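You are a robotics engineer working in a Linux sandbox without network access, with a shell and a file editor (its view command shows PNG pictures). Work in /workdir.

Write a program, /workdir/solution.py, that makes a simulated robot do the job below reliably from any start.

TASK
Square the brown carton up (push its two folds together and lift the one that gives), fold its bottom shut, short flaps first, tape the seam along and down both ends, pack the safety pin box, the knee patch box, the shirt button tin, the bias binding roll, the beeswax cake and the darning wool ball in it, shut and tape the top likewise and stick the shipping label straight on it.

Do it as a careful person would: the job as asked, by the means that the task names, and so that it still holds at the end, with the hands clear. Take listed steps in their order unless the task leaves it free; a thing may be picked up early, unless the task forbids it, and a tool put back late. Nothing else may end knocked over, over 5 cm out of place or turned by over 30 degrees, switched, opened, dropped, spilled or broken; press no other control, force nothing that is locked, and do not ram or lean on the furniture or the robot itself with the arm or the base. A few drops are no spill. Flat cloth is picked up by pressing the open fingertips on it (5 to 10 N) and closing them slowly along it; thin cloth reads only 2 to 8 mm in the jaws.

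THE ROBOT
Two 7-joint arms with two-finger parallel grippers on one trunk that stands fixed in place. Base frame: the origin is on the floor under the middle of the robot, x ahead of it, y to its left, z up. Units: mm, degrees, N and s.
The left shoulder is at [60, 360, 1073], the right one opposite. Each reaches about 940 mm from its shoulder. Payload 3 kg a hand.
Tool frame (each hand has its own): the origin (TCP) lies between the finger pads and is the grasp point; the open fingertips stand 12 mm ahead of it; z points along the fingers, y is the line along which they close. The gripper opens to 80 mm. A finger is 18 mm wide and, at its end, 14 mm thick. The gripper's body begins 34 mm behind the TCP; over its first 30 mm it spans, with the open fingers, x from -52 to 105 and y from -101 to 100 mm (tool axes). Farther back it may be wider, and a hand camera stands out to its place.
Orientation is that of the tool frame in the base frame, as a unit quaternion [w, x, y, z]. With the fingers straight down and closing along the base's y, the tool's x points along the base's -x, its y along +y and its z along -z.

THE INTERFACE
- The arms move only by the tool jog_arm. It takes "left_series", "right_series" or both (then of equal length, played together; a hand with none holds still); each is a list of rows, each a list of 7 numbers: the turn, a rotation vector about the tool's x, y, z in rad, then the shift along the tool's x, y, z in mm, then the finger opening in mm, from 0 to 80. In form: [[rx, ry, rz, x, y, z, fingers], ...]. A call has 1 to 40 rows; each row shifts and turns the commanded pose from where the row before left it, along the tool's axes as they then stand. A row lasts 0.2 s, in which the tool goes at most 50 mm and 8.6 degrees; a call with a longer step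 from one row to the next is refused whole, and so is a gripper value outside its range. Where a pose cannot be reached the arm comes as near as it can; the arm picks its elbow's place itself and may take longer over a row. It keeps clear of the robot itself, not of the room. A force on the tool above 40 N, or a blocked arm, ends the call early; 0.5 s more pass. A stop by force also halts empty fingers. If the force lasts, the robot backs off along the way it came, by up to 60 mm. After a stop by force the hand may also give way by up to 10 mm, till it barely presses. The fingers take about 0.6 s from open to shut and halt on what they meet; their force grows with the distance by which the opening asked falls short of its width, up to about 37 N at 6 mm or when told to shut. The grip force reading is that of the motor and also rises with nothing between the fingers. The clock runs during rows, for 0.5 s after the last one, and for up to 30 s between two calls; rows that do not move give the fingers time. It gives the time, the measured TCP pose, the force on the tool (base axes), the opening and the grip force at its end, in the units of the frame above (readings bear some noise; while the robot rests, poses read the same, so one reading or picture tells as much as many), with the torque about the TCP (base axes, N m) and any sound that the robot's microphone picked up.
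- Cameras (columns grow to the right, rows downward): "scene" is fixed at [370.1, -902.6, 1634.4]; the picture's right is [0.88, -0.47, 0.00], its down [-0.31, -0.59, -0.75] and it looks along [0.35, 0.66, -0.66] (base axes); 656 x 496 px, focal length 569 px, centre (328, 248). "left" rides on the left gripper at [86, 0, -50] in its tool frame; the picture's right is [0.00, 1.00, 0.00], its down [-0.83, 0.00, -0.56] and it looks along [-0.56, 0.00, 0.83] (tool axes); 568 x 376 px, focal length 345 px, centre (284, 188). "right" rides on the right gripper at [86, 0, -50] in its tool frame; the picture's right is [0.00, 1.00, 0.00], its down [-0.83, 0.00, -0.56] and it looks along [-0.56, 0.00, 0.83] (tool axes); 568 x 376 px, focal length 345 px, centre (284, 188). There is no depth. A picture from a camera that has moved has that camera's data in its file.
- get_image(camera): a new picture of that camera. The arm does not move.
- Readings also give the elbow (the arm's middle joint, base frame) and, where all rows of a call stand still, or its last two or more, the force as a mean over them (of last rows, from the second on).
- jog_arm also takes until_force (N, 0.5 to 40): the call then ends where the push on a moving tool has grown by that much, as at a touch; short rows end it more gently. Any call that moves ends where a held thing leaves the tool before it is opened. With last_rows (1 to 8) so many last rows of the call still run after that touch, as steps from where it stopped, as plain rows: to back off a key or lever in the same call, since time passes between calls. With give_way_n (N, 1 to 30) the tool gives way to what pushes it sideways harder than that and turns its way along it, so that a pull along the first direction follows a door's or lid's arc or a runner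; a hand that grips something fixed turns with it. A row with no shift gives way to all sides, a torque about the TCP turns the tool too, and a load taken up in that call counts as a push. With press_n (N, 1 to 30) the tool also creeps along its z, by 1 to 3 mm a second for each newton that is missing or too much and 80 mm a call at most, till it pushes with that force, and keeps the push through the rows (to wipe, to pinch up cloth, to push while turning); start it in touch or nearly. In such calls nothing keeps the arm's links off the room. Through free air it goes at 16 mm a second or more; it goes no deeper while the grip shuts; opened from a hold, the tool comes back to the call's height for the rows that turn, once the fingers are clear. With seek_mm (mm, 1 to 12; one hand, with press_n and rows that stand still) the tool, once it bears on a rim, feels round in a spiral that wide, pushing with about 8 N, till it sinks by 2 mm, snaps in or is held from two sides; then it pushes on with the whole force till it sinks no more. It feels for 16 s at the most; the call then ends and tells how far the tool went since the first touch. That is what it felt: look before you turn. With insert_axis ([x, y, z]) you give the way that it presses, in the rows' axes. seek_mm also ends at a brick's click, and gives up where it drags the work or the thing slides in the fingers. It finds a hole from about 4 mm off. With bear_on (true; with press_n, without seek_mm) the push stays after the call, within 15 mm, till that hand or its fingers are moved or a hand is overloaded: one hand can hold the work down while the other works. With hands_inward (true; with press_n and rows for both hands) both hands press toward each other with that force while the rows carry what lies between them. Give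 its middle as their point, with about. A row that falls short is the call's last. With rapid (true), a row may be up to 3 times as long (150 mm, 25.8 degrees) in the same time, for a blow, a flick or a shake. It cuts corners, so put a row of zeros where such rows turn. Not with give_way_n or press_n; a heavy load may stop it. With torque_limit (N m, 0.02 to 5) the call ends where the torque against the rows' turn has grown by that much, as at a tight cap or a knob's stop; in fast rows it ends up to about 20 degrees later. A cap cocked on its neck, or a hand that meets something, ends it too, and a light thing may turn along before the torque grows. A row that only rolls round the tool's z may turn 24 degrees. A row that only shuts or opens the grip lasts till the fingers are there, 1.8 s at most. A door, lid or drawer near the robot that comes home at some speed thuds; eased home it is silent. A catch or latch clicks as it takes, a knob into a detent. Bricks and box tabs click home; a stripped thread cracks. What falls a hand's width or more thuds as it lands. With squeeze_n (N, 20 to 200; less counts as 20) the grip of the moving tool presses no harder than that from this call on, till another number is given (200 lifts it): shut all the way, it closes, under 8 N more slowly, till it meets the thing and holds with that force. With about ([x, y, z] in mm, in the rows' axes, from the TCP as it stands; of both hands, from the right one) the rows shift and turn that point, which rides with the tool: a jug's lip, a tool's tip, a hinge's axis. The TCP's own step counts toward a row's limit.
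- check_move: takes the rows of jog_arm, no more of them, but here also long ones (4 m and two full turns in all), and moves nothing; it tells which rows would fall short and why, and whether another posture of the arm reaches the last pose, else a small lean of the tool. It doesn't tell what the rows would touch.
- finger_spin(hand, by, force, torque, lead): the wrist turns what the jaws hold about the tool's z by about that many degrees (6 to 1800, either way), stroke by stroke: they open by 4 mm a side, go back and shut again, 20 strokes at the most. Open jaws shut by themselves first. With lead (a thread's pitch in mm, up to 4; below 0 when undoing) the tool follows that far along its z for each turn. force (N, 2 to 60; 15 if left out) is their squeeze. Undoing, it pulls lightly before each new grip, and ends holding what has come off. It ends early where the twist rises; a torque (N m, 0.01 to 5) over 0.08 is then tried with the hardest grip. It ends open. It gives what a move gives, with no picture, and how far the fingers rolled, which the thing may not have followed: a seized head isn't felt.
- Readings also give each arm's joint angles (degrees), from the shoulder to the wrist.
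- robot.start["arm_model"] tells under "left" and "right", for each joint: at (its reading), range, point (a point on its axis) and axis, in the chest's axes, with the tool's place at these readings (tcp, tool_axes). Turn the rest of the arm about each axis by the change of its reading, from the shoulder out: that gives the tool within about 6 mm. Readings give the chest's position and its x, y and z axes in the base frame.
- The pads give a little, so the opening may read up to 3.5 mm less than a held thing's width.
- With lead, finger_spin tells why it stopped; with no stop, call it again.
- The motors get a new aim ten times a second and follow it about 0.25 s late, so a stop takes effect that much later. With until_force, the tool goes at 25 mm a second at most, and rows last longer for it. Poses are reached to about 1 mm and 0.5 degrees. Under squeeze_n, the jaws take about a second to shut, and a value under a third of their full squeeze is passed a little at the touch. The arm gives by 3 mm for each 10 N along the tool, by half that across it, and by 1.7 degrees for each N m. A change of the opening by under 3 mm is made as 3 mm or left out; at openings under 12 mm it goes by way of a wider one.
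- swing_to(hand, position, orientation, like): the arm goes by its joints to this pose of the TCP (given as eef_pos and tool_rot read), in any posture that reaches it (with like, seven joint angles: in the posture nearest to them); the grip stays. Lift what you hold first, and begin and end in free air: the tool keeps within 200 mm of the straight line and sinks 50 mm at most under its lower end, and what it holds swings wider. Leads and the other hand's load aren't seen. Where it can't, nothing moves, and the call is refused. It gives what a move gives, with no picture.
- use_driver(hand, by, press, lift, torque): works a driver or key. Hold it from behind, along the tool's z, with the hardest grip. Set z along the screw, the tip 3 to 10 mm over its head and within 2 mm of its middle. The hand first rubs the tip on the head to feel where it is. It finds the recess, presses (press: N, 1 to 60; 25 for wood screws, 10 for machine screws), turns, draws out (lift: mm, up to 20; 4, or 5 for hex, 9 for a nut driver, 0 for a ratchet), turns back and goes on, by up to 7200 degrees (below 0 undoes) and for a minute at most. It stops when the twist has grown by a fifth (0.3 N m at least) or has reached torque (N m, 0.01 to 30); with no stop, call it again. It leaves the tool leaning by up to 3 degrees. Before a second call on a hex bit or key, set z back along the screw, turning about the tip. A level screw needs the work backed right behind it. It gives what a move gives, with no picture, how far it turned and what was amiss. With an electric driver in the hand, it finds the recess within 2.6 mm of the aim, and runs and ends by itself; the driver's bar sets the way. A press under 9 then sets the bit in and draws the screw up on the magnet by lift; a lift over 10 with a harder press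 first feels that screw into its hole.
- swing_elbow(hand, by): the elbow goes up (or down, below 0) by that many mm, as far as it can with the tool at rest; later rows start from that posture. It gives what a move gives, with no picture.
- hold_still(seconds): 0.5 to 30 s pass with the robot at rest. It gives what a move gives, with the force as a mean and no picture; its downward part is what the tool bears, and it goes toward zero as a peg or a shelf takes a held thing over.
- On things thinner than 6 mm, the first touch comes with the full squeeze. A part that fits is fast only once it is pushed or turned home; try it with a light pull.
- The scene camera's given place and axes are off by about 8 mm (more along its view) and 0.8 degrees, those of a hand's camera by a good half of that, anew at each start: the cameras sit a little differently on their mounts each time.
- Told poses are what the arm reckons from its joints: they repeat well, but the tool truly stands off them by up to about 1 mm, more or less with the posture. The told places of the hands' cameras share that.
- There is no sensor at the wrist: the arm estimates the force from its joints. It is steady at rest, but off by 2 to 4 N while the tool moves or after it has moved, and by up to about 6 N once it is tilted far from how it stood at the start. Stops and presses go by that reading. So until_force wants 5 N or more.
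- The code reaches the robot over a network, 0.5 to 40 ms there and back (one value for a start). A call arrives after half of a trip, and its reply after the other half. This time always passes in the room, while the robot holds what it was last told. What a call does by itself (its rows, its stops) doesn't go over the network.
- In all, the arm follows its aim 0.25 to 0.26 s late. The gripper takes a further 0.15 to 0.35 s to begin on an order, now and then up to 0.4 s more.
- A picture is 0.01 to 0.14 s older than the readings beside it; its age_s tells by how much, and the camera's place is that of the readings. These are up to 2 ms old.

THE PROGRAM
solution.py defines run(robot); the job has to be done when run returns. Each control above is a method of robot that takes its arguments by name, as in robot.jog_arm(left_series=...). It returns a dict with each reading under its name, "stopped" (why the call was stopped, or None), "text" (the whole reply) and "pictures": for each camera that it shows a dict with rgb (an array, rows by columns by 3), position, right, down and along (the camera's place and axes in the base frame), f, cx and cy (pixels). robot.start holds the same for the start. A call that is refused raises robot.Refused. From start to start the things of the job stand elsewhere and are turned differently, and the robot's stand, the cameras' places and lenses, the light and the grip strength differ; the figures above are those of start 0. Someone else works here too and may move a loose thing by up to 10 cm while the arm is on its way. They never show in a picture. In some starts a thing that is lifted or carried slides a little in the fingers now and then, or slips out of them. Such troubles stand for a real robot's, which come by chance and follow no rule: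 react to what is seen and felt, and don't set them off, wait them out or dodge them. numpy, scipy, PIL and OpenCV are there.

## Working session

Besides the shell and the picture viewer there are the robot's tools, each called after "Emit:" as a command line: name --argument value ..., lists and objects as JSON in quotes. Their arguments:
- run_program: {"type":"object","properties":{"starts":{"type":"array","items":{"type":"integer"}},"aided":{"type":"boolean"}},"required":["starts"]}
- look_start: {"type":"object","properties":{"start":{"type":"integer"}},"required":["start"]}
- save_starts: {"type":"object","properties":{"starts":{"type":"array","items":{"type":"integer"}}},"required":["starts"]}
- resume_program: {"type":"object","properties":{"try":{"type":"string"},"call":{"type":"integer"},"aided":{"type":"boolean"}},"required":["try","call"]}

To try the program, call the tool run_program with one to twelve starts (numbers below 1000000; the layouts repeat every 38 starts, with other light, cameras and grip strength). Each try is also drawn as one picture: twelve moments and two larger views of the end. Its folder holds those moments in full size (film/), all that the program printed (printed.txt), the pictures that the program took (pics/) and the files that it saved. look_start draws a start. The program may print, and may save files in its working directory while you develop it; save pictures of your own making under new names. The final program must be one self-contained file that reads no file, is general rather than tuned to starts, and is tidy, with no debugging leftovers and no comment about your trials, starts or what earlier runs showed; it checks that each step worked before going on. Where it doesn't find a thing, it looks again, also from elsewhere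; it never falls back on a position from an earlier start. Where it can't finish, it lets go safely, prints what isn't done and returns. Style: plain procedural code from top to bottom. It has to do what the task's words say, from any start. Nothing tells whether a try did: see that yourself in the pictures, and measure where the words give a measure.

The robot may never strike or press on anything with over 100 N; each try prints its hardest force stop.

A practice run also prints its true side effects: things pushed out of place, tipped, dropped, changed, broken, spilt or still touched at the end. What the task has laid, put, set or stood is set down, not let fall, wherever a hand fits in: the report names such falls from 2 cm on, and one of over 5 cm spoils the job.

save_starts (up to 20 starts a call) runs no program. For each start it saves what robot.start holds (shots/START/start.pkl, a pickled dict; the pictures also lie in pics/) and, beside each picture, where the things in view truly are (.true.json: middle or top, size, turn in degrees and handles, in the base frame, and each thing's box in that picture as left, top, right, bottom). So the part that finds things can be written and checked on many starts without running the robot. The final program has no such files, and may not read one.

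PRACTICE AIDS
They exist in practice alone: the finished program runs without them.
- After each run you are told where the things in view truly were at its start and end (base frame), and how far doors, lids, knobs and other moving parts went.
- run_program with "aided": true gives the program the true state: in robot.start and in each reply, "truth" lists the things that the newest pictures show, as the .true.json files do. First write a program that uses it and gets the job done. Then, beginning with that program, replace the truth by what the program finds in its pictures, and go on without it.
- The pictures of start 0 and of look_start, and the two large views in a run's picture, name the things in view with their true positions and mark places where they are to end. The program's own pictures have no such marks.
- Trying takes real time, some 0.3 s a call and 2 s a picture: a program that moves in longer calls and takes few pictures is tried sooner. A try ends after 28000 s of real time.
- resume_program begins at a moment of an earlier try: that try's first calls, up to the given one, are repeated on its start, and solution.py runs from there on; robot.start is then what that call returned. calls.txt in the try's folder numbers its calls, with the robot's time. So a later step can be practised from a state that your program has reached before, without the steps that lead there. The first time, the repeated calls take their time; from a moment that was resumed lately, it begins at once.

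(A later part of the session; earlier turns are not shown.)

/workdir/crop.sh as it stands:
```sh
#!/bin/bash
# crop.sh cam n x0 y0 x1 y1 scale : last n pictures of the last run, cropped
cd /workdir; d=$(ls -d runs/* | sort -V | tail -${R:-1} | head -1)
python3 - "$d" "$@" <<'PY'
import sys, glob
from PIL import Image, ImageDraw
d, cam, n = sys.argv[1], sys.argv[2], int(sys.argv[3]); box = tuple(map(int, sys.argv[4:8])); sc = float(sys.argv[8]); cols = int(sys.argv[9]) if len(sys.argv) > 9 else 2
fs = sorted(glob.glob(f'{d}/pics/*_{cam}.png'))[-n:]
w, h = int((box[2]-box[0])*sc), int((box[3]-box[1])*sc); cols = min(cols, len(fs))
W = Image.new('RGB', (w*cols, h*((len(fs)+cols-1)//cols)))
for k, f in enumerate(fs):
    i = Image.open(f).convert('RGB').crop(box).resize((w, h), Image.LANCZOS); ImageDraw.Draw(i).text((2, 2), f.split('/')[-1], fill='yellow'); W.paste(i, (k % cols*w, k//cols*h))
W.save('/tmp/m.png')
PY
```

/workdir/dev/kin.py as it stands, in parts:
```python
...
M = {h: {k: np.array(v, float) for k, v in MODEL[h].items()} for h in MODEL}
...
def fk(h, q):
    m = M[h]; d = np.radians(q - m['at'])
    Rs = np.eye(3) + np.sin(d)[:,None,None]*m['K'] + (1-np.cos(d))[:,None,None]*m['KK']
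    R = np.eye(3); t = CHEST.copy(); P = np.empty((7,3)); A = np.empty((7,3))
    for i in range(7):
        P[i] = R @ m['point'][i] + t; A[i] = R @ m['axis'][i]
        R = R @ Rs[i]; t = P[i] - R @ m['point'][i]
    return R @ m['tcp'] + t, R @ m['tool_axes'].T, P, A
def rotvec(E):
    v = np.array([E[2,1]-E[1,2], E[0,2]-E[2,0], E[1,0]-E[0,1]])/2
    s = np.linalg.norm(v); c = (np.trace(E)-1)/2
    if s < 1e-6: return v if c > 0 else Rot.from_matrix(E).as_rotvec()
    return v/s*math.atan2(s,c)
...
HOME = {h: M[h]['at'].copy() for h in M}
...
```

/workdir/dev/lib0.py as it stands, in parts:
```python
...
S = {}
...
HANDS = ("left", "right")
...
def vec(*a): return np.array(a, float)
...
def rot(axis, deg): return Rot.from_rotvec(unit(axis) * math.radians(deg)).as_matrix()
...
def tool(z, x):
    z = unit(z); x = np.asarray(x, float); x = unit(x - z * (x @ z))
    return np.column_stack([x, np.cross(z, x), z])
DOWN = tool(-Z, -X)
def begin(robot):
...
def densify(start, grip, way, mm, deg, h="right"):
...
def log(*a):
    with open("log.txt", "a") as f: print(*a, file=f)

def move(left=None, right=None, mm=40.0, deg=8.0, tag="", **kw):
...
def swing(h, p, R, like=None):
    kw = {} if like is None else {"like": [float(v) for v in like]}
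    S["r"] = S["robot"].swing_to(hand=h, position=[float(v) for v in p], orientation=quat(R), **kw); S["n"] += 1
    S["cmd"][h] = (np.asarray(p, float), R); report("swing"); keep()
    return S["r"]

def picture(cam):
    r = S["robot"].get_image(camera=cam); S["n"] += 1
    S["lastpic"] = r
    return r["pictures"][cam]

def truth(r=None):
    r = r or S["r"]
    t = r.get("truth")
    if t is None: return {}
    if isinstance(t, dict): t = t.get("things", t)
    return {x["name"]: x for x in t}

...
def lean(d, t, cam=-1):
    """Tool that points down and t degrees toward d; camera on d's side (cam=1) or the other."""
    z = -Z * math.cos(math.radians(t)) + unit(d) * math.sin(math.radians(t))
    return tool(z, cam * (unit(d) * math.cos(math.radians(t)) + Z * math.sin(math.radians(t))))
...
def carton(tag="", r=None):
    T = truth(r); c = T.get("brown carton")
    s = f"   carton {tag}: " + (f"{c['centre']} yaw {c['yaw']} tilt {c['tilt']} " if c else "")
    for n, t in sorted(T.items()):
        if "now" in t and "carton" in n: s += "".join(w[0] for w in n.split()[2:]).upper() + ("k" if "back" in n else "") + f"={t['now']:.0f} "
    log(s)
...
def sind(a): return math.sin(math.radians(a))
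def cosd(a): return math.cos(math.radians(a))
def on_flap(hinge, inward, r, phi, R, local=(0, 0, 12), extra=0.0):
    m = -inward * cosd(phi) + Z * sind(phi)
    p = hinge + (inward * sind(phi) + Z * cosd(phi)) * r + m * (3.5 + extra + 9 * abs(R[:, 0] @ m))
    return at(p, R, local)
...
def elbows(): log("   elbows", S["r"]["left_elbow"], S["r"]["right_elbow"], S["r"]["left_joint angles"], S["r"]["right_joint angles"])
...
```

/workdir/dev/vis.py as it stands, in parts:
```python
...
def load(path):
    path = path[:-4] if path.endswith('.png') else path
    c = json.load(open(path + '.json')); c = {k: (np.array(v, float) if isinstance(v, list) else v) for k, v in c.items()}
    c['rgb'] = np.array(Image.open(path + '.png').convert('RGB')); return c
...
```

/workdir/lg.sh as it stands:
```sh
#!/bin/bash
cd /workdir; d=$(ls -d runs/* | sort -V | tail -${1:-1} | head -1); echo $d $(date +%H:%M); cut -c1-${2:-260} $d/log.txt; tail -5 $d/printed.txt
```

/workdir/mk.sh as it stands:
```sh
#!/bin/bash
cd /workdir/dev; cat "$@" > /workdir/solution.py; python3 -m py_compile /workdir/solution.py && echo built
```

```bash
cd /workdir; cat dev/e14.py | head -30; cut -c1-200 runs/021*/log.txt | head -32; cut -c1-200 runs/022*/log.txt
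```

```text
RESUME = ("017_start8", 11)
def gun(tag="", r=None):
    T = truth(r)
    log("   gun", tag, [(n, {k: v for k, v in t.items() if k not in ("name", "box", "size", "foot_top_z")}) for n, t in T.items() if "tape" in n], T.get("brown carton", {}).get("centre"))
def G(beta): return tool(Y, vec(-math.cos(math.radians(beta)), 0, math.sin(math.radians(beta))))
roller = vec(-200.5, -31.5, 12)
def run(robot):
    begin(robot)
    R = lean(-Y, 30, 1)
    move(left=[(vec(700, 200, 1100), R, 0), (vec(700, 95, 930), R, 0)])
    move(left=[(vec(700, 95, 890), R, 0)], until_force=10)
    move(left=[(pose("left")[0] - Z * 4,)])
    picture("left")
    move(right=[at(vec(760, -30, 920), G(45), roller)])
    move(right=[at(vec(760, -30, 890), G(45), roller)], until_force=5)
    p = pose("right")[0] + pose("right")[1] @ roller; log("touch", p); z = p[2]
    move(right=[at(vec(760, -30, z - 3), G(45), roller)]); picture("left"); gun("", S["lastpic"])
    for x in (740, 720, 690):
        move(right=[at(vec(x, -30, z - 3), G(45), roller)], mm=5)
    picture("left"); gun("", S["lastpic"])
    move(right=[at(vec(670, -30, z + 20), G(45), roller)], mm=5)
    move(right=[at(vec(660, -30, z + 50), G(45), roller)], mm=5)
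    picture("left"); gun("", S["lastpic"]); picture("scene")
[34]  t=60 |l 560,70,1110.6 e=0.9/0.4 F=-0.9,0.7,1.2 g=3.2 |r 564,-176,1110.0 e=0.6/0.3 F=-1.1,0.5,-1.2 g=79.8
[35]  t=63 |l 561,71,1110.6 e=1.1/0.4 F=-1.2,1.9,-0.6 g=3.2 |r 637,-100,1109.7 e=1.3/0.3 F=-0.7,-2.1,-2.7 g=79.8
   carton square: [561.0, 22.0, 1002.0] yaw -90.0 tilt 90 BBFk=-1 BWk=93 FBF=-0 FTF=1 LBF=0 LTF=-1 LW=87 RBF=5 RTF=1 RW=87 
[36]  t=66 |l 561,71,1110.3 e=1.6/0.4 F=-2.3,4.5,0.4 g=3.2 |r 638,-84,1100.4 e=1.0/0.4 F=1.7,-2.3,2.0 g=79.8
   carton : [561.0, 23.0, 1002.0] yaw -89.0 tilt 90 BBFk=-1 BWk=90 FBF=-0 FTF=1 LBF=0 LTF=-1 LW=90 RBF=21 RTF=1 RW=90 
[37]  t=69 |l 560,71,1110.5 e=0.9/0.3 F=-0.4,1.3,-1.2 g=3.2 |r 637,-80,1064.7 e=6.1/1.0 F=2.3,1.2,13.1 g=60.0
   carton near flap: [561.0, 22.0, 1002.0] yaw -89.0 tilt 90 BBFk=-1 BTFk=1 BWk=91 FBF=-0 FTF=1 LBF=0 LW=89 RBF=69 RTF=1 RW=89 
[38]  t=71 |l 562,71,1174.3 e=1.3/0.3 F=-0.3,0.9,-0.8 g=30.2 |r 637,-79,1064.9 e=6.5/1.0 F=2.0,1.9,13.0 g=60.0
   carton : [556.0, 23.0, 1001.0] yaw -87.0 tilt 90 BBFk=-2 BTFk=1 BWk=93 FBF=0 FTF=1 LBF=0 LTF=-1 LW=87 RBF=70 RTF=1 RW=87 
[39]  t=74 |l 681,106,1115.1 e=1.3/0.2 F=-1.1,0.4,0.8 g=80.0 |r 637,-79,1064.9 e=6.5/1.0 F=2.2,1.8,12.8 g=60.0
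[40]  t=76 |l 682,66,1113.6 e=2.9/0.4 F=-0.9,5.4,3.2 g=80.0 |r 637,-81,1064.1 e=5.3/0.9 F=1.7,-1.4,12.1 g=60.0
   carton far flap: [557.0, 21.0, 1003.0] yaw -87.0 tilt 90 BBFk=-2 BTFk=1 BWk=93 FBF=0 FTF=1 LBF=25 LTF=-1 LW=87 RBF=73 RTF=1 RW=87 
[41]  t=78 |l 682,38,1094.2 e=2.9/0.4 F=0.0,4.9,0.6 g=80.0 |r 637,-81,1064.0 e=5.2/0.9 F=2.4,-1.5,11.7 g=60.0
   carton far flap: [557.0, 21.0, 1003.0] yaw -87.0 tilt 90 BBFk=-2 BTFk=1 BWk=93 FBF=-0 FTF=1 LBF=57 LTF=-1 LW=87 RBF=74 RTF=1 RW=87 
[42]  t=80 |l 682,24,1066.4 e=6.9/0.5 F=1.2,4.1,7.0 g=79.8 |r 636,-80,1060.9 e=2.7/0.8 F=1.4,0.1,5.9 g=60.0
   carton far flap: [558.0, 22.0, 1001.0] yaw -88.0 tilt 90 BBFk=-2 BTFk=0 BWk=93 FBF=-2 FTF=1 LBF=83 LTF=-1 LW=87 RBF=83 RTF=1 RW=87 
   carton : [558.0, 22.0, 1001.0] yaw -88.0 tilt 90 BBFk=-2 BTFk=0 BWk=93 FBF=-2 LBF=83 LTF=-1 LW=87 RBF=83 RTF=1 RW=87 
[44]  t=82 |l 682,24,1064.8 e=5.3/0.5 F=0.5,3.9,5.8 g=79.8 |r 636,-139,1088.9 e=1.8/0.2 F=2.7,1.5,-0.5 g=60.0
   carton right off: [558.0, 21.0, 1001.0] yaw -88.0 tilt 90 BBFk=-2 BTFk=0 BWk=93 FBF=-2 LBF=84 LTF=-1 LW=87 RBF=84 RTF=1 RW=87 
[45]  t=87 |l 682,23,1063.9 e=4.2/0.4 F=0.3,1.8,4.5 g=80.0 |r 526,22,1113.0 e=1.6/0.2 F=-0.1,0.4,-2.5 g=40.2
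[46]  t=90 |l 683,23,1064.1 e=4.6/0.4 F=4.4,0.6,4.5 g=80.0 |r 577,22,1112.6 e=3.2/0.3 F=-4.6,0.5,-1.1 g=40.2
   carton right long: [576.0, 22.0, 1015.0] yaw -89.0 tilt 96 BBFk=-1 BTFk=4 BWk=93 FBF=10 FTF=1 LBF=88 LW=87 RBF=88 RW=87 
[47]  t=92 |l 683,23,1064.4 e=5.1/0.4 F=5.5,0.9,4.9 g=80.0 |r 590,23,1087.5 e=3.8/0.3 F=-6.5,1.2,-1.2 g=40.2
   carton right long: [594.0, 24.0, 1021.0] yaw -89.0 tilt 99 BBFk=-1 BTFk=10 BWk=93 FBF=7 FTF=1 LBF=90 LW=87 RBF=90 RW=87 
[48]  t=94 |l 683,23,1064.3 e=4.9/0.5 F=4.2,1.2,5.0 g=80.0 |r 589,23,1067.1 e=2.9/0.3 F=-6.5,0.1,0.0 g=40.2
   carton right long: [598.0, 25.0, 1020.0] yaw -89.0 tilt 99 BBFk=1 BTFk=13 BWk=93 FBF=2 FTF=1 LBF=90 LW=87 RBF=90 RW=87 
[49]  t=94 |l 682,23,1064.0 e=4.4/0.5 F=2.3,1.0,3.4 g=80.0 |r 589,23,1064.9 e=3.5/0.3 F=-4.7,0.2,1.1 g=40.2
   carton : [598.0, 25.0, 1018.0] yaw -90.0 tilt 98 BBFk=1 BTFk=15 BWk=93 FBF=2 FTF=1 LBF=89 LW=87 RBF=89 RW=87 
[51]  t=96 |l 682,23,1160.7 e=1.2/0.4 F=-0.3,2.4,-1.1 g=80.0 |r 591,22,1063.2 e=1.1/0.1 F=-1.1,2.0,-2.0 g=40.2
   carton left out: [608.0, 27.0, 1001.0] yaw -90.0 tilt 90 BBFk=0 BWk=93 FBF=-0 FTF=1 LBF=59 LW=87 RBF=53 RTF=1 RW=87 
[52]  t=98 |l 697,23,1158.8 e=63.2/3.8 F=-0.5,0.3,0.4 g=40.0 |r 590,22,1063.3 e=1.4/0.1 F=-0.4,1.1,-2.7 g=40.2 <left hand out of reach, approached as far as the arm can: row 1 (row 1: the arm is stret
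   carton abort: [608.0, 27.0, 1001.0] yaw -90.0 tilt 90 BBFk=0 BWk=93 FBF=-0 FTF=1 LBF=59 LW=87 RBF=53 RTF=1 RW=87 
[45]  t=85 |l 682,23,1064.1 e=4.5/0.5 F=-0.1,2.2,5.5 g=79.8 |r 561,-77,1098.6 e=1.2/0.3 F=2.0,0.6,-0.9 g=30.0
   carton : [557.0, 21.0, 1001.0] yaw -88.0 tilt 90 BBFk=-2 BTFk=0 BWk=93 FBF=-2 FTF=1 LBF=85 LTF=-1 LW=87 RBF=85 RTF=1 RW=87 
[46]  t=86 |l 682,23,1063.8 e=4.2/0.4 F=0.2,1.9,4.0 g=80.0 |r 560,-78,1098.7 e=1.5/0.1 F=2.3,1.1,-0.5 g=3.2
   carton pinched: [557.0, 21.0, 1001.0] yaw -88.0 tilt 90 BBFk=-2 BTFk=0 BWk=92 FBF=0 FTF=1 LBF=85 LTF=-1 LW=88 RBF=85 RTF=1 RW=88 
[47]  t=88 |l 682,23,1062.7 e=3.1/0.5 F=1.8,1.8,2.2 g=80.0 |r 590,-78,1091.7 e=1.8/0.4 F=0.1,-0.7,3.5 g=3.5
   carton right long: [559.0, 20.0, 1003.0] yaw -89.0 tilt 91 BBFk=-2 BTFk=1 BWk=91 FBF=34 FTF=1 LBF=86 LTF=-1 LW=89 RBF=86 RTF=1 RW=89 
[48]  t=90 |l 682,23,1061.5 e=1.9/0.5 F=0.9,1.1,1.1 g=80.0 |r 608,-76,1071.2 e=1.4/0.3 F=1.7,0.6,1.6 g=3.5
   carton right long: [558.0, 22.0, 1003.0] yaw -88.0 tilt 91 BBFk=-2 BTFk=1 BWk=92 FBF=64 FTF=1 LBF=89 LTF=-1 LW=88 RBF=87 RTF=1 RW=88 
   carton : [558.0, 22.0, 1003.0] yaw -88.0 tilt 91 BBFk=-2 BTFk=1 BWk=92 FBF=64 LBF=89 LW=88 RBF=87 RTF=1 RW=88 
[50]  t=92 |l 682,24,1150.6 e=1.5/0.4 F=-0.5,0.9,-1.4 g=80.0 |r 608,-75,1071.2 e=1.2/0.3 F=2.7,1.9,1.4 g=3.5
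   carton left out: [558.0, 22.0, 1003.0] yaw -88.0 tilt 91 BBFk=-2 BWk=92 FBF=64 FTF=1 LBF=89 LW=88 RBF=87 RTF=1 RW=88 
[51]  t=96 |l 708,163,1099.8 e=0.9/0.4 F=1.0,4.3,0.1 g=30.2 |r 608,-76,1071.2 e=1.2/0.3 F=3.1,2.4,1.8 g=3.5
   carton : [558.0, 22.0, 1004.0] yaw -88.0 tilt 91 BBFk=-2 BWk=92 FBF=64 LBF=89 LW=88 RBF=87 RTF=1 RW=88 
[53]  t=98 |l 709,118,1099.4 e=0.9/0.4 F=1.3,3.4,1.4 g=30.2 |r 608,-76,1071.3 e=1.2/0.3 F=3.2,2.7,1.4 g=3.5
[54]  t=99 |l 709,118,1100.8 e=1.5/0.4 F=1.6,3.2,1.7 g=3.5 |r 608,-76,1071.2 e=1.2/0.4 F=2.9,2.6,1.6 g=3.5
   carton pinched: [558.0, 22.0, 1004.0] yaw -88.0 tilt 91 BBFk=1 BWk=92 FBF=64 LBF=89 LW=88 RBF=87 RTF=1 RW=88 
[55]  t=101 |l 680,117,1092.2 e=1.8/0.8 F=3.1,4.1,1.0 g=3.5 |r 608,-76,1070.7 e=1.3/0.5 F=2.7,-0.4,-0.8 g=3.5
   carton left long: [558.0, 21.0, 1003.0] yaw -88.0 tilt 90 BBFk=33 BWk=92 FBF=64 LBF=89 LW=88 RBF=87 RTF=1 RW=88 
[56]  t=103 |l 661,117,1072.0 e=1.5/0.6 F=2.6,4.1,1.4 g=3.5 |r 608,-76,1071.0 e=1.4/0.6 F=2.3,0.1,-1.1 g=3.5
   carton left long: [558.0, 21.0, 1003.0] yaw -88.0 tilt 90 BBFk=64 BWk=92 FBF=64 LBF=89 LW=88 RBF=89 RTF=1 RW=88 
   carton : [558.0, 21.0, 1003.0] yaw -88.0 tilt 90 BBFk=64 BWk=92 FBF=64 LBF=89 LTF=-1 LW=88 RBF=89 RTF=1 RW=88 
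[58]  t=105 |l 679,117,1092.9 e=1.9/0.4 F=1.4,4.9,0.6 g=3.5 |r 590,-77,1091.3 e=1.2/0.4 F=2.6,0.6,-0.7 g=3.2
   carton : [558.0, 21.0, 1004.0] yaw -88.0 tilt 90 BBFk=35 BWk=91 FBF=35 LBF=87 LTF=-1 LW=89 RBF=87 RTF=1 RW=89 
[59]  t=107 |l 677,168,1092.7 e=2.1/0.4 F=0.8,3.0,0.4 g=20.5 |r 592,-126,1090.3 e=1.5/0.4 F=3.2,1.3,-0.4 g=20.2
   carton free: [557.0, 21.0, 1001.0] yaw -88.0 tilt 90 BBFk=29 BWk=91 FBF=34 LBF=87 LW=89 RBF=86 RW=89 
[61]  t=111 |l 633,96,1111.0 e=2.6/0.4 F=-0.2,1.4,2.6 g=80.0 |r 595,-282,1193.0 e=1.0/0.1 F=0.1,0.5,-0.8 g=80.0
[62]  t=114 |l 633,95,1070.2 e=7.3/0.6 F=-0.6,1.9,10.8 g=39.0 |r 594,-282,1193.2 e=1.1/0.2 F=0.0,0.8,-1.2 g=80.0
   carton held: [553.0, 19.0, 1001.0] yaw -88.0 tilt 90 BBFk=80 BTFk=1 BWk=90 FBF=82 FTF=2 LBF=89 LTF=-1 LW=90 RBF=89 RW=90 
```

```bash
cd /workdir; cat > dev/e32.py <<'EOF'
RESUME = ("040_start8", 139)
e = rot(Z, 4) @ Y; l = rot(Z, 4) @ X
def go(robot):
    begin(robot)
    def see(): picture("scene"); carton("", S["lastpic"])
    P = vec(606, 19, 1035.5) - l * 17.5
    G = lambda t, yaw=0: rot(Z, yaw) @ tool(l * cosd(t) - Z * sind(t), e)
    move(right=[(vec(650, -330, 1200), lean(Y, 20, -1), 80)], left=[(vec(620, 240, 1220), G(70), 40), (P - l * 70 + Z * 100, G(30), 40), (P - l * 60, G(0), 40)]); elbows()
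    move(left=[(P, G(0), 40)], mm=12)
    move(left=[(None, None, 0)])
    C = vec(640, 22, 0); n = rot(Z, 55) @ X; s = np.cross(Z, n)
    Q = C + l * 77 + Z * 1030.5; Q2 = C + n * 77 + Z * 1030.5
    move(left=[(P + Z * 40 + l * 20, G(10)), (P + Z * 70 + l * 70, G(45)), (Q + Z * 40, G(93)), (Q2 + Z * 30, G(93, 51))], mm=15, deg=4)
    move(left=[(Q2 - Z * 1, G(90, 51))], mm=5); elbows()
    move(left=[(None, None, 30)] * 3 + [(Q2 + Z * 80,)]); see()
    def out(side, phi, r=58):
        t = np.interp(phi, (0, 60, 120), (20, 20, 0))
        return (*on_flap(C + side * n * 75.25 + Z * 975.5, side * n, r, phi, lean(-side * n, t, -1), extra=-3.5), 40)
    up = lambda w, d: (w[0] + Z * d, *w[1:])
    move(left=[up(out(1, -10), 70)], right=[up(out(-1, -10), 70)]); elbows()
    move(left=[out(1, -10)], right=[out(-1, -10)], mm=15)
    for lo, hi in ((0, 75), (75, 150)):
        move(left=[out(1, phi) for phi in range(lo, hi + 1, 15)], right=[out(-1, phi) for phi in range(lo, hi + 1, 15)], mm=6, deg=4); see()
    back = list(range(135, 59, -15))
    move(left=[out(1, phi) for phi in back], right=[out(-1, phi) for phi in back], mm=8, deg=4)
    move(left=[up(out(1, 60), 150)], right=[up(out(-1, 60), 100), (vec(560, -400, 1200), DOWN)]); see()
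    log(truth(S["lastpic"]))
EOF
./mk.sh lib0.py e32.py
```

```text
built
```

Emit:
resume_program --try "040_start8" --call 139 --aided true

```text
start 8: the program ran to its end; ended at 299 s after 17 calls; force stops 0; side effects: none; picture: runs/045_start8/film.png
truly, at the start (base frame, mm): brown carton middle [655.0, 56.0, 882.0], turned -54.0 degrees; safety pin box middle [681.0, 374.0, 896.0], turned -27.0 degrees; brown carton inside top [623.0, 33.0, 958.0], turned -54.0 degrees; knee patch box middle [760.0, 327.0, 898.0], turned -35.0 degrees; shirt button tin middle [839.0, 280.0, 897.0], turned -27.0 degrees; bias binding roll middle [728.0, 453.0, 899.0], turned -35.0 degrees; beeswax cake middle [807.0, 406.0, 896.0], turned -27.0 degrees; darning wool ball middle [886.0, 359.0, 901.0], turned -35.0 degrees; shipping label middle [669.0, -505.0, 955.0], turned -89.0 degrees; brown carton back bottom flap middle [675.0, -115.0, 891.0], turned to 0.0 degrees (shut 90.0, open 0.0); brown carton front bottom flap middle [587.0, 7.0, 882.0], turned to 0.0 degrees (shut 90.0, open 0.0); brown carton left bottom flap middle [570.0, 37.0, 888.0], turned to 0.0 degrees (shut 90.0, open 0.0); brown carton back wall middle [743.0, -65.0, 891.0], turned to 178.0 degrees (shut 90.0, open 0.0); brown carton left wall middle [635.0, 84.0, 888.0], turned to 2.0 degrees (shut 90.0, open 0.0); teal tape gun middle [729.0, -338.0, 909.0], turned 7.0 degrees; brown carton back top flap middle [811.0, -16.0, 891.0], turned to 0.0 degrees (shut 90.0, open 0.0)
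truly, at the end (base frame, mm): brown carton middle [683.0, 87.0, 927.0], turned -35.0 degrees; safety pin box middle [681.0, 374.0, 896.0], turned -27.0 degrees; knee patch box middle [760.0, 327.0, 898.0], turned -35.0 degrees; shirt button tin middle [839.0, 280.0, 897.0], turned -27.0 degrees; bias binding roll middle [728.0, 453.0, 899.0], turned -35.0 degrees; beeswax cake middle [807.0, 406.0, 896.0], turned -27.0 degrees; darning wool ball middle [886.0, 359.0, 901.0], turned -35.0 degrees; shipping label middle [669.0, -505.0, 955.0], turned -89.0 degrees; brown carton front top flap middle [705.0, 118.0, 981.0], turned to -77.0 degrees (shut 90.0, open 0.0); brown carton right top flap middle [732.0, -39.0, 1008.0], turned to 0.6 degrees (shut 90.0, open 0.0); brown carton left top flap middle [548.0, 89.0, 1008.0], turned to -1.3 degrees (shut 90.0, open 0.0); brown carton right wall middle [732.0, -40.0, 928.0], turned to 89.2 degrees (shut 90.0, open 0.0); brown carton left wall middle [548.0, 88.0, 928.0], turned to 89.2 degrees (shut 90.0, open 0.0); brown carton front bottom flap middle [661.0, 56.0, 882.0], turned to 89.9 degrees (shut 90.0, open 0.0); brown carton back top flap middle [576.0, -70.0, 983.0], turned to -77.5 degrees (shut 90.0, open 0.0); brown carton back wall middle [597.0, -40.0, 929.0], turned to 90.8 degrees (shut 90.0, open 0.0)
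truly, parts that move: brown carton back bottom flap turns from 90 (shut) to 0 (open) degrees: 0 at the start, 0 to 89.5 on the way, 89.5 at the end; brown carton front bottom flap turns from 90 (shut) to 0 (open) degrees: 0 at the start, 0 to 89.9 on the way, 89.9 at the end; brown carton left bottom flap turns from 90 (shut) to 0 (open) degrees: 0 at the start, 0 to 89.7 on the way, 89.7 at the end; brown carton back wall turns from 90 (shut) to 0 (open) degrees: 178 at the start, 90.7 to 178 on the way, 90.8 at the end; brown carton left wall turns from 90 (shut) to 0 (open) degrees: 2 at the start, 2 to 89.3 on the way, 89.2 at the end; brown carton back top flap turns from 90 (shut) to 0 (open) degrees: 0 at the start, -149.4 to 1.3 on the way, -77.5 at the end; brown carton right wall turns from 90 (shut) to 0 (open) degrees: 89.3 at the start, 89.2 to 89.3 on the way, 89.2 at the end; brown carton right bottom flap turns from 90 (shut) to 0 (open) degrees: 89.7 at the start, 89.7 to 89.7 on the way, 89.7 at the end
```

```bash
cd /workdir; ./lg.sh 1 260; ./crop.sh scene 4 100 50 500 350 0.9 2
```

```text
runs/045_start8 23:40
[140]  t=264 |l 524,13,1085.6 e=0.7/0.3 F=-0.4,1.2,-2.2 g=40.0 |r 652,-331,1199.9 e=2.6/0.4 F=0.8,1.1,-0.2 g=80.0
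[141]  t=264 |l 529,14,1036.0 e=0.6/0.3 F=0.8,1.8,-1.2 g=40.0 |r 652,-331,1199.9 e=2.6/0.4 F=1.3,0.4,-1.3 g=80.0
   elbows [-63.0, 73.1, 1170.0] [177.0, -340.0, 1377.0] [-51.4, -72.7, 88.0, 132.1, -97.3, 10.3, 83.0] [41.1, 8.6, -48.5, 92.9, 26.0, 84.7, -100.5]
[142]  t=266 |l 588,17,1035.9 e=0.7/0.2 F=-1.2,2.6,-2.6 g=40.0 |r 652,-331,1200.0 e=2.4/0.4 F=1.0,0.5,-1.7 g=80.0
[143]  t=267 |l 589,18,1035.7 e=0.3/0.2 F=-1.1,2.8,-3.4 g=3.2 |r 652,-331,1199.9 e=2.5/0.4 F=0.8,0.2,-1.8 g=80.0
[144]  t=276 |l 684,85,1060.7 e=0.4/0.3 F=-0.6,1.7,-1.7 g=3.2 |r 652,-330,1200.0 e=2.3/0.5 F=1.1,-0.7,-1.6 g=80.0
[145]  t=278 |l 685,86,1030.4 e=1.5/0.3 F=0.0,2.0,0.4 g=3.2 |r 652,-330,1200.1 e=2.2/0.4 F=0.6,-0.6,-2.0 g=80.0
   elbows [217.0, 174.0, 1291.0] [177.0, -340.0, 1377.0] [-113.7, -38.8, 123.4, 87.4, 33.7, 72.0, -30.0] [41.1, 8.6, -48.5, 92.9, 26.0, 84.7, -100.5]
[146]  t=280 |l 684,85,1111.3 e=0.8/0.3 F=0.2,1.5,-2.1 g=30.2 |r 652,-331,1200.0 e=2.4/0.4 F=0.4,-0.5,-2.0 g=80.0
   carton : [684.0, 88.0, 927.0] yaw -35.0 tilt 90 BTFk=1 BWk=91 FBF=90 FTF=-0 LTF=-1 LW=89 RBF=90 RTF=1 RW=89 
[148]  t=283 |l 676,73,1113.0 e=0.8/0.3 F=0.5,1.1,-1.1 g=40.2 |r 606,-29,1111.2 e=2.1/0.4 F=-0.6,-1.2,-1.3 g=40.0
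   elbows [246.9, 232.2, 1308.0] [147.0, -286.9, 1378.9] [-132.1, -31.8, 139.9, 74.6, 37.9, 89.5, -117.9] [66.5, 6.8, -38.3, 111.1, 17.8, 46.9, -36.5]
[149]  t=284 |l 675,73,1043.3 e=1.1/0.3 F=0.1,2.3,0.6 g=40.2 |r 605,-30,1040.7 e=2.4/0.4 F=0.8,0.4,-1.7 g=40.0
[150]  t=288 |l 716,131,1008.5 e=2.1/0.3 F=-1.8,-1.5,4.0 g=40.2 |r 565,-88,1007.0 e=1.5/0.2 F=2.7,2.5,2.5 g=40.0
   carton : [683.0, 87.0, 928.0] yaw -35.0 tilt 90 BBFk=90 BTFk=-76 BWk=91 FBF=90 FTF=-72 LTF=-1 LW=89 RTF=1 RW=89 
[152]  t=292 |l 705,116,943.0 e=3.9/0.3 F=1.8,3.9,1.3 g=40.2 |r 577,-72,940.4 e=3.1/0.5 F=-2.7,-2.7,1.1 g=40.0
   carton : [683.0, 87.0, 929.0] yaw -35.0 tilt 90 BBFk=90 BTFk=-149 BWk=91 FBF=90 FTF=-149 LBF=90 LW=89 RBF=90 RW=89 
[154]  t=295 |l 712,126,1021.9 e=0.4/0.3 F=0.1,1.5,-0.1 g=40.2 |r 568,-83,1020.6 e=2.0/0.3 F=0.4,1.5,-1.7 g=40.0
[155]  t=299 |l 712,126,1171.4 e=1.0/0.2 F=-0.5,2.4,0.2 g=40.2 |r 562,-399,1199.5 e=2.6/0.4 F=0.2,-0.1,-0.7 g=40.0
   carton : [683.0, 87.0, 927.0] yaw -35.0 tilt 90 BWk=91 FBF=90 FTF=-77 LTF=-1 LW=89 RBF=90 RTF=1 RW=89 
{'brown carton': {'name': 'brown carton', 'centre': [683.0, 87.0, 927.0], 'size': [220.0, 91.0, 4.0], 'yaw': -35.0, 'tilt': 90, 'foot_top_z': [882.0, 973.0]}, 'safety pin box': {'name': 'safety pin box', 'centre': [681.0, 374.0, 896.0], 'size': [62.0, 44.0, 22
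```

View /tmp/m.png

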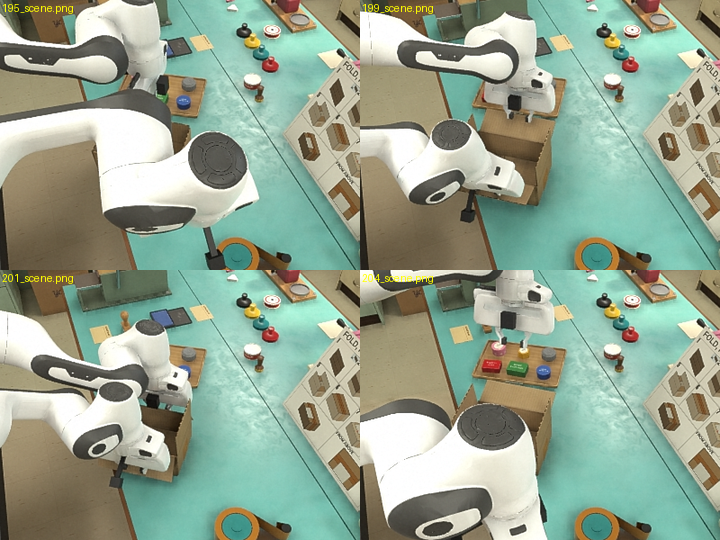

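```bash
cd /workdir/runs/045_start8; ls; tail -22 calls.txt | cut -c1-250; python3 -c "
import pickle
s=pickle.load(open('states.pkl','rb')); print(sorted(s)); c=pickle.loads(s[140]); print(c[2]['text'])"
```

```text
calls.txt
film
film.png
log.txt
pics
printed.txt
solution.py
states.pkl
135 249.8 s get_image
136 251.9 s jog_arm
137 252.0 s get_image
138 253.7 s jog_arm
139 254.8 s jog_arm
140 263.5 s jog_arm
141 264.5 s jog_arm
142 266.1 s jog_arm
143 267.2 s jog_arm
144 275.6 s jog_arm
145 277.5 s jog_arm
146 279.6 s jog_arm
147 279.7 s get_image
148 282.6 s jog_arm
149 284.1 s jog_arm
150 288.1 s jog_arm
151 288.1 s get_image
152 291.8 s jog_arm
153 291.9 s get_image
154 295.2 s jog_arm
155 298.9 s jog_arm
156 298.9 s get_image
[1, 5, 6, 7, 8, 9, 10, 11, 12, 13, 14, 15, 16, 17, 18, 20, 21, 23, 25, 26, 29, 30, 31, 32, 34, 35, 36, 37, 38, 39, 40, 41, 42, 44, 45, 46, 47, 48, 50, 51, 53, 54, 55, 56, 58, 59, 61, 62, 65, 66, 67, 68, 69, 70, 72, 73, 75, 76, 78, 79, 80, 82, 83, 85, 87, 88, 89, 90, 91, 92, 93, 94, 95, 96, 97, 98, 99, 100, 101, 102, 104, 105, 106, 107, 108, 109, 110, 111, 112, 113, 114, 115, 116, 119, 121, 123, 125, 127, 129, 131, 132, 134, 136, 138, 139, 141, 142, 143, 144, 145, 146, 148, 149, 150, 152, 154, 155]Traceback (most recent call last):
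  File "<string>", line 3, in <module>
    s=pickle.load(open('states.pkl','rb')); print(sorted(s)); c=pickle.loads(s[140]); print(c[2]['text'])
                                                                             ~^^^^^
KeyError: 140
```

```bash
cd /workdir/dev; cat > fit0.py <<'EOF'
from kin import *
import pickle
src=open('lib0.py').read(); exec(src)
def track(h,q,poses,gain=0.0,W=np.ones(7),rest=None):
    m=M[h]; lo=m['range'][:,0]; hi=m['range'][:,1]
    rest=(lo+hi)/2 if rest is None else rest
    for p,R,g in poses:
      for sub in range(4):
        t,T,P,A=fk(h,q); e=np.r_[(p-t)/300, rotvec(R@T.T)]/(4-sub if sub<3 else 1)
        J=np.vstack([np.cross(A,t-P).T/300,A.T]); Jw=J*W
        Ji=(Jw.T@np.linalg.inv(Jw@J.T+1e-4*np.eye(6)))
        g_=gain*np.radians(rest-q)
        q=np.clip(q+np.degrees(Ji@e+g_-Ji@(J@g_)),lo,hi)
    return q
st=pickle.load(open('../runs/045_start8/states.pkl','rb'))
def state(n): return pickle.loads(st[n])
cmd,grip,r,_=state(139); S['r']=r
e = rot(Z, 4) @ Y; l = rot(Z, 4) @ X
P = vec(606, 19, 1035.5) - l * 17.5
G = lambda t, yaw=0: rot(Z, yaw) @ tool(l * cosd(t) - Z * sind(t), e)
ways={'right':[(vec(650, -330, 1200), lean(Y, 20, -1), 80)], 'left':[(vec(620, 240, 1220), G(70), 40), (P - l * 70 + Z * 100, G(30), 40), (P - l * 60, G(0), 40)]}
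for h in HANDS:
    poses=densify(cmd[h],0,ways[h],40,8,h); q0=np.array(r[h+'_joint angles'])
    print(h,q0,'->',state(141)[2][h+'_joint angles'])
    for gain in (0,0.003,0.01,0.03,0.1):
        print('   ',gain,track(h,q0,poses,gain).round(0), track(h,q0,poses,gain,rest=HOME[h]).round(0))
for n in sorted(st):
    r=state(n)[2]
    if n%4==0 or n>140: print(n,r['left_joint angles'],r['right_joint angles'])
EOF
python3 fit0.py
```

```text
left [-12.4  21.8  10.3 105.3  87.4  87.   88.4] -> [-51.4, -72.7, 88.0, 132.1, -97.3, 10.3, 83.0]
    0 [-52. -97.  83. 138. -57. -11.  57.] [-52. -97.  83. 138. -57. -11.  57.]
    0.003 [ -51.  -52.   94.  134. -103.   29.   77.] [ -54.  -32.  101.  135. -109.   45.   71.]
    0.01 [ -15.   16.   67.  139. -127.   82.   54.] [   0.   11.   51.  139. -123.   77.   57.]
    0.03 [   5.   10.   46.  138. -123.   76.   57.] [  17.    8.   34.  138. -122.   74.   58.]
    0.1 [  21.    8.   30.  138. -122.   73.   58.] [  27.    7.   24.  138. -121.   73.   59.]
right [ 28.8  34.  -36.   94.2 102.7 105.   93.1] -> [41.1, 8.6, -48.5, 92.9, 26.0, 84.7, -100.5]
    0 [  44.    8.  -51.   94.   26.   84. -101.] [  44.    8.  -51.   94.   26.   84. -101.]
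    0.003 [ 26.   6. -32.  94.  23.  83. -99.] [ 25.   6. -30.  94.  23.  83. -99.]
    0.01 [  6.   5. -10.  94.  21.  83. -97.] [  4.   5.  -8.  94.  21.  83. -97.]
    0.03 [ -5.   5.   2.  94.  20.  82. -97.] [ -8.   5.   5.  94.  20.  82. -96.]
    0.1 [ -5.   5.   2.  94.  20.  82. -97.] [ -8.   5.   4.  94.  20.  82. -96.]
8 [16.3, 16.0, 4.8, 128.4, 5.3, 29.8, -37.7] [9.2, 52.5, 10.8, 63.9, -16.6, 63.0, -102.5]
12 [-5.8, 15.7, 29.7, 136.0, 50.2, 9.3, -80.8] [17.1, 37.7, 14.6, 69.9, -15.7, 73.3, -92.7]
16 [-6.4, -3.7, 24.5, 140.6, 30.9, 28.1, -61.4] [11.4, 59.8, 11.9, 25.9, -11.1, 94.5, -109.6]
20 [-6.4, -3.6, 24.4, 140.5, 31.0, 28.1, -61.5] [105.9, 41.7, -76.8, 128.5, 138.2, 33.6, -198.2]
32 [-3.2, 4.4, 34.1, 108.1, -2.2, 68.1, -58.3] [92.0, 39.3, -104.6, 99.7, 37.8, 91.7, -15.6]
36 [-3.2, 4.3, 34.1, 108.2, -2.3, 68.0, -58.3] [56.4, 15.4, -47.8, 110.2, 76.2, 72.7, -115.0]
40 [-2.1, 34.4, 39.8, 70.0, -18.7, 87.3, -144.7] [54.6, 18.4, -45.6, 111.7, 79.8, 72.0, -119.3]
44 [1.8, 38.8, 39.0, 70.5, -20.4, 82.0, -141.3] [51.4, 14.2, -47.9, 112.6, 73.6, 75.6, -118.4]
48 [1.7, 38.9, 39.0, 70.8, -20.4, 81.7, -141.2] [43.5, 28.3, -42.0, 107.6, 92.7, 105.9, -65.9]
56 [-35.4, 20.0, 47.6, 119.0, 93.6, 57.2, -201.0] [43.4, 28.4, -41.9, 107.5, 92.5, 106.0, -66.1]
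68 [-9.9, 18.3, 39.0, 100.4, -12.5, 65.4, -55.4] [45.2, 31.0, -49.2, 112.0, 30.3, 50.7, -27.0]
72 [-9.9, 18.3, 39.0, 100.4, -12.5, 65.4, -55.4] [63.5, -12.1, -34.5, 131.7, -137.9, 43.7, -46.0]
76 [-10.0, 18.2, 38.9, 100.4, -12.5, 65.4, -55.4] [62.1, -14.8, -32.4, 127.8, -132.1, 40.0, -55.1]
80 [-37.8, 18.6, 7.7, 84.9, 31.8, 98.2, 58.4] [65.3, -11.5, -31.4, 123.6, -126.3, 41.8, -60.6]
88 [-8.6, 30.9, 50.1, 88.8, -24.3, 71.8, -41.5] [69.9, 50.4, -18.0, 61.1, -90.9, 52.5, -145.8]
92 [-8.6, 30.7, 50.0, 89.2, -24.5, 71.2, -41.4] [69.7, 44.0, -18.3, 65.2, -90.7, 51.1, -127.9]
96 [-8.5, 30.7, 50.0, 89.2, -24.5, 71.2, -41.4] [70.1, 42.5, -18.7, 67.7, -91.9, 50.6, -125.8]
100 [-8.5, 30.8, 50.0, 89.1, -24.5, 71.2, -41.3] [70.5, 41.1, -19.3, 70.0, -92.8, 50.5, -124.3]
104 [-8.5, 30.8, 50.0, 89.1, -24.5, 71.2, -41.3] [71.4, 38.9, -20.6, 76.8, -96.9, 50.3, -110.7]
108 [-8.5, 30.7, 50.0, 89.1, -24.5, 71.2, -41.3] [69.6, 45.0, -17.8, 65.1, -91.5, 51.8, -112.2]
112 [-8.5, 30.8, 50.0, 89.1, -24.5, 71.2, -41.4] [67.7, 62.0, -15.2, 45.3, -87.2, 55.0, -145.6]
116 [-25.3, 19.7, 7.1, 131.8, 94.8, 103.6, 29.8] [57.8, 23.0, -71.8, 86.3, 21.4, 86.6, -21.3]
132 [-9.7, 10.2, 11.9, 129.3, 92.8, 84.5, -14.4] [40.9, 19.9, -39.0, 121.4, 99.0, 98.3, -11.0]
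136 [-8.8, 33.0, 11.2, 104.4, 89.3, 82.6, 77.8] [28.6, 43.5, -31.0, 93.9, 106.2, 102.6, 84.1]
141 [-51.4, -72.7, 88.0, 132.1, -97.3, 10.3, 83.0] [41.1, 8.6, -48.5, 92.9, 26.0, 84.7, -100.5]
142 [-62.7, -70.9, 90.9, 122.9, -106.1, 11.0, 90.3] [41.1, 8.6, -48.5, 92.9, 26.0, 84.7, -100.5]
143 [-62.8, -70.8, 91.0, 122.8, -106.2, 11.0, 90.3] [41.1, 8.7, -48.5, 92.9, 26.0, 84.7, -100.5]
144 [-115.5, -37.0, 123.9, 84.1, 33.6, 76.8, -29.7] [41.1, 8.7, -48.5, 92.9, 26.0, 84.7, -100.5]
145 [-113.7, -38.8, 123.4, 87.4, 33.7, 72.0, -30.0] [41.1, 8.6, -48.5, 92.9, 26.0, 84.7, -100.5]
146 [-114.7, -35.7, 121.7, 79.1, 29.9, 81.4, -27.2] [41.1, 8.6, -48.5, 93.0, 26.0, 84.7, -100.5]
148 [-132.1, -31.8, 139.9, 74.6, 37.9, 89.5, -117.9] [66.5, 6.8, -38.3, 111.1, 17.8, 46.9, -36.5]
149 [-129.7, -34.0, 139.1, 82.4, 40.4, 81.8, -121.7] [64.1, 11.6, -35.4, 116.2, 24.5, 38.6, -42.1]
150 [-131.9, -41.5, 133.5, 79.0, 43.0, 81.3, -128.1] [63.8, 4.2, -36.7, 128.4, 16.3, 36.0, -39.9]
152 [-121.2, -43.3, 131.4, 90.2, 35.1, 62.7, -123.5] [63.7, 20.5, -36.2, 116.3, 15.7, 48.5, -36.5]
154 [-134.9, -40.5, 136.2, 77.0, 44.3, 85.0, -127.9] [64.0, 2.4, -36.4, 129.6, 19.4, 32.2, -42.2]
155 [-142.0, -40.9, 134.1, 53.2, 45.8, 105.5, -119.1] [43.8, -14.8, -42.8, 111.2, -10.4, 80.0, 3.5]
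```

```bash
cd /workdir; cat > dev/e33.py <<'EOF'
RESUME = ("045_start8", 156)
def go(robot):
    begin(robot)
    def see(): picture("scene"); carton("", S["lastpic"])
    C = vec(640, 24, 0); n = rot(Z, 55) @ X; s = np.cross(Z, n)
    swing("left", vec(700, 200, 1200), lean(n, 25, 1), like=[-15, 20, 0, 90, 0, 70, -110]); elbows()
    items = {"safety pin box": (681, 374, -27, 44, 22), "knee patch box": (760, 327, -35, 48, 26), "shirt button tin": (839, 280, -10, 50, 24),
             "bias binding roll": (728, 453, 8, 50, 28), "beeswax cake": (807, 406, -27, 42, 22), "darning wool ball": (886, 359, 0, 52, 32)}
    top = {1: 883.5, -1: 883.5}
    for name, side in (("knee patch box", 1), ("shirt button tin", -1), ("safety pin box", 1), ("beeswax cake", -1), ("bias binding roll", 1), ("darning wool ball", -1)):
        x, y, yaw, w, H = items[name]; R = lean(rot(Z, yaw) @ X, 25, 1); h = min(H - 3, 22)
        P = vec(x, y, 885 + h)
        move(left=[(P + Z * 130, R, w + 20)], tag=name); picture("left")
        move(left=[(P, R)], mm=20)
        move(left=[(None, None, 0)], squeeze_n=20)
        R2 = lean(side * n, 25, 1); Q = C + side * n * 35 + Z * (top[side] + h)
        move(left=[(P + Z * 190, R), (vec(Q[0], Q[1], 1100), R2)]); elbows(); picture("left")
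        move(left=[(Q + Z * 20,)], mm=20)
        move(left=[(Q - Z * 1,)], mm=5, until_force=6)
        move(left=[(None, None, w + 10)] * 3 + [(vec(Q[0], Q[1], 1100),)], mm=20); picture("left")
        log("   ", [(k, v["centre"], v.get("tilt")) for k, v in truth(S["lastpic"]).items() if k in items or k == "brown carton"])
        top[side] += H
    see()
EOF
./mk.sh lib0.py e33.py
```

```text
built
```

Emit:
resume_program --try "045_start8" --call 156 --aided true

```text
start 8: the program ran to its end; ended at 436 s after 62 calls; force stops 0; side effects: none; picture: runs/046_start8/film.png
truly, at the start (base frame, mm): brown carton middle [655.0, 56.0, 882.0], turned -54.0 degrees; safety pin box middle [681.0, 374.0, 896.0], turned -27.0 degrees; brown carton inside top [623.0, 33.0, 958.0], turned -54.0 degrees; knee patch box middle [760.0, 327.0, 898.0], turned -35.0 degrees; shirt button tin middle [839.0, 280.0, 897.0], turned -27.0 degrees; bias binding roll middle [728.0, 453.0, 899.0], turned -35.0 degrees; beeswax cake middle [807.0, 406.0, 896.0], turned -27.0 degrees; darning wool ball middle [886.0, 359.0, 901.0], turned -35.0 degrees; shipping label middle [669.0, -505.0, 955.0], turned -89.0 degrees; brown carton back bottom flap middle [675.0, -115.0, 891.0], turned to 0.0 degrees (shut 90.0, open 0.0); brown carton front bottom flap middle [587.0, 7.0, 882.0], turned to 0.0 degrees (shut 90.0, open 0.0); brown carton left bottom flap middle [570.0, 37.0, 888.0], turned to 0.0 degrees (shut 90.0, open 0.0); brown carton back wall middle [743.0, -65.0, 891.0], turned to 178.0 degrees (shut 90.0, open 0.0); brown carton left wall middle [635.0, 84.0, 888.0], turned to 2.0 degrees (shut 90.0, open 0.0); teal tape gun middle [729.0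, -338.0, 909.0], turned 7.0 degrees; brown carton back top flap middle [811.0, -16.0, 891.0], turned to 0.0 degrees (shut 90.0, open 0.0)
truly, at the end (base frame, mm): brown carton middle [684.0, 86.0, 927.0], turned -36.0 degrees; safety pin box middle [662.0, 54.0, 921.0], turned 55.0 degrees; knee patch box middle [663.0, 48.0, 897.0], turned 55.0 degrees; shirt button tin middle [619.0, -5.0, 896.0], turned -142.0 degrees; bias binding roll middle [661.0, 53.0, 946.0], turned 12.0 degrees; beeswax cake middle [620.0, -6.0, 919.0], turned -125.0 degrees; darning wool ball middle [621.0, -4.0, 946.0], turned -161.0 degrees; shipping label middle [669.0, -505.0, 955.0], turned -89.0 degrees; brown carton back top flap middle [575.0, -70.0, 983.0], turned to -77.1 degrees (shut 90.0, open 0.0); brown carton left top flap middle [550.0, 89.0, 1008.0], turned to 0.0 degrees (shut 90.0, open 0.0); brown carton right top flap middle [731.0, -41.0, 1008.0], turned to 0.6 degrees (shut 90.0, open 0.0); brown carton back wall middle [596.0, -40.0, 929.0], turned to 90.8 degrees (shut 90.0, open 0.0); brown carton front top flap middle [706.0, 117.0, 982.0], turned to -76.7 degrees (shut 90.0, open 0.0); brown carton left wall middle [549.0, 88.0, 928.0], turned to 89.2 degrees (shut 90.0, open 0.0); brown carton right wall middle [731.0, -42.0, 928.0], turned to 89.2 degrees (shut 90.0, open 0.0); brown carton back bottom flap middle [618.0, -9.0, 882.0], turned to 89.5 degrees (shut 90.0, open 0.0)
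truly, parts that move: brown carton back bottom flap turns from 90 (shut) to 0 (open) degrees: 0 at the start, 0 to 89.5 on the way, 89.5 at the end; brown carton front bottom flap turns from 90 (shut) to 0 (open) degrees: 0 at the start, 0 to 89.9 on the way, 89.9 at the end; brown carton left bottom flap turns from 90 (shut) to 0 (open) degrees: 0 at the start, 0 to 89.7 on the way, 89.7 at the end; brown carton back wall turns from 90 (shut) to 0 (open) degrees: 178 at the start, 90.7 to 178 on the way, 90.8 at the end; brown carton left wall turns from 90 (shut) to 0 (open) degrees: 2 at the start, 2 to 89.3 on the way, 89.2 at the end; brown carton back top flap turns from 90 (shut) to 0 (open) degrees: 0 at the start, -149.4 to 1.3 on the way, -77.1 at the end; brown carton right wall turns from 90 (shut) to 0 (open) degrees: 89.3 at the start, 89.2 to 89.3 on the way, 89.2 at the end; brown carton right bottom flap turns from 90 (shut) to 0 (open) degrees: 89.7 at the start, 89.7 to 89.7 on the way, 89.7 at the end
```

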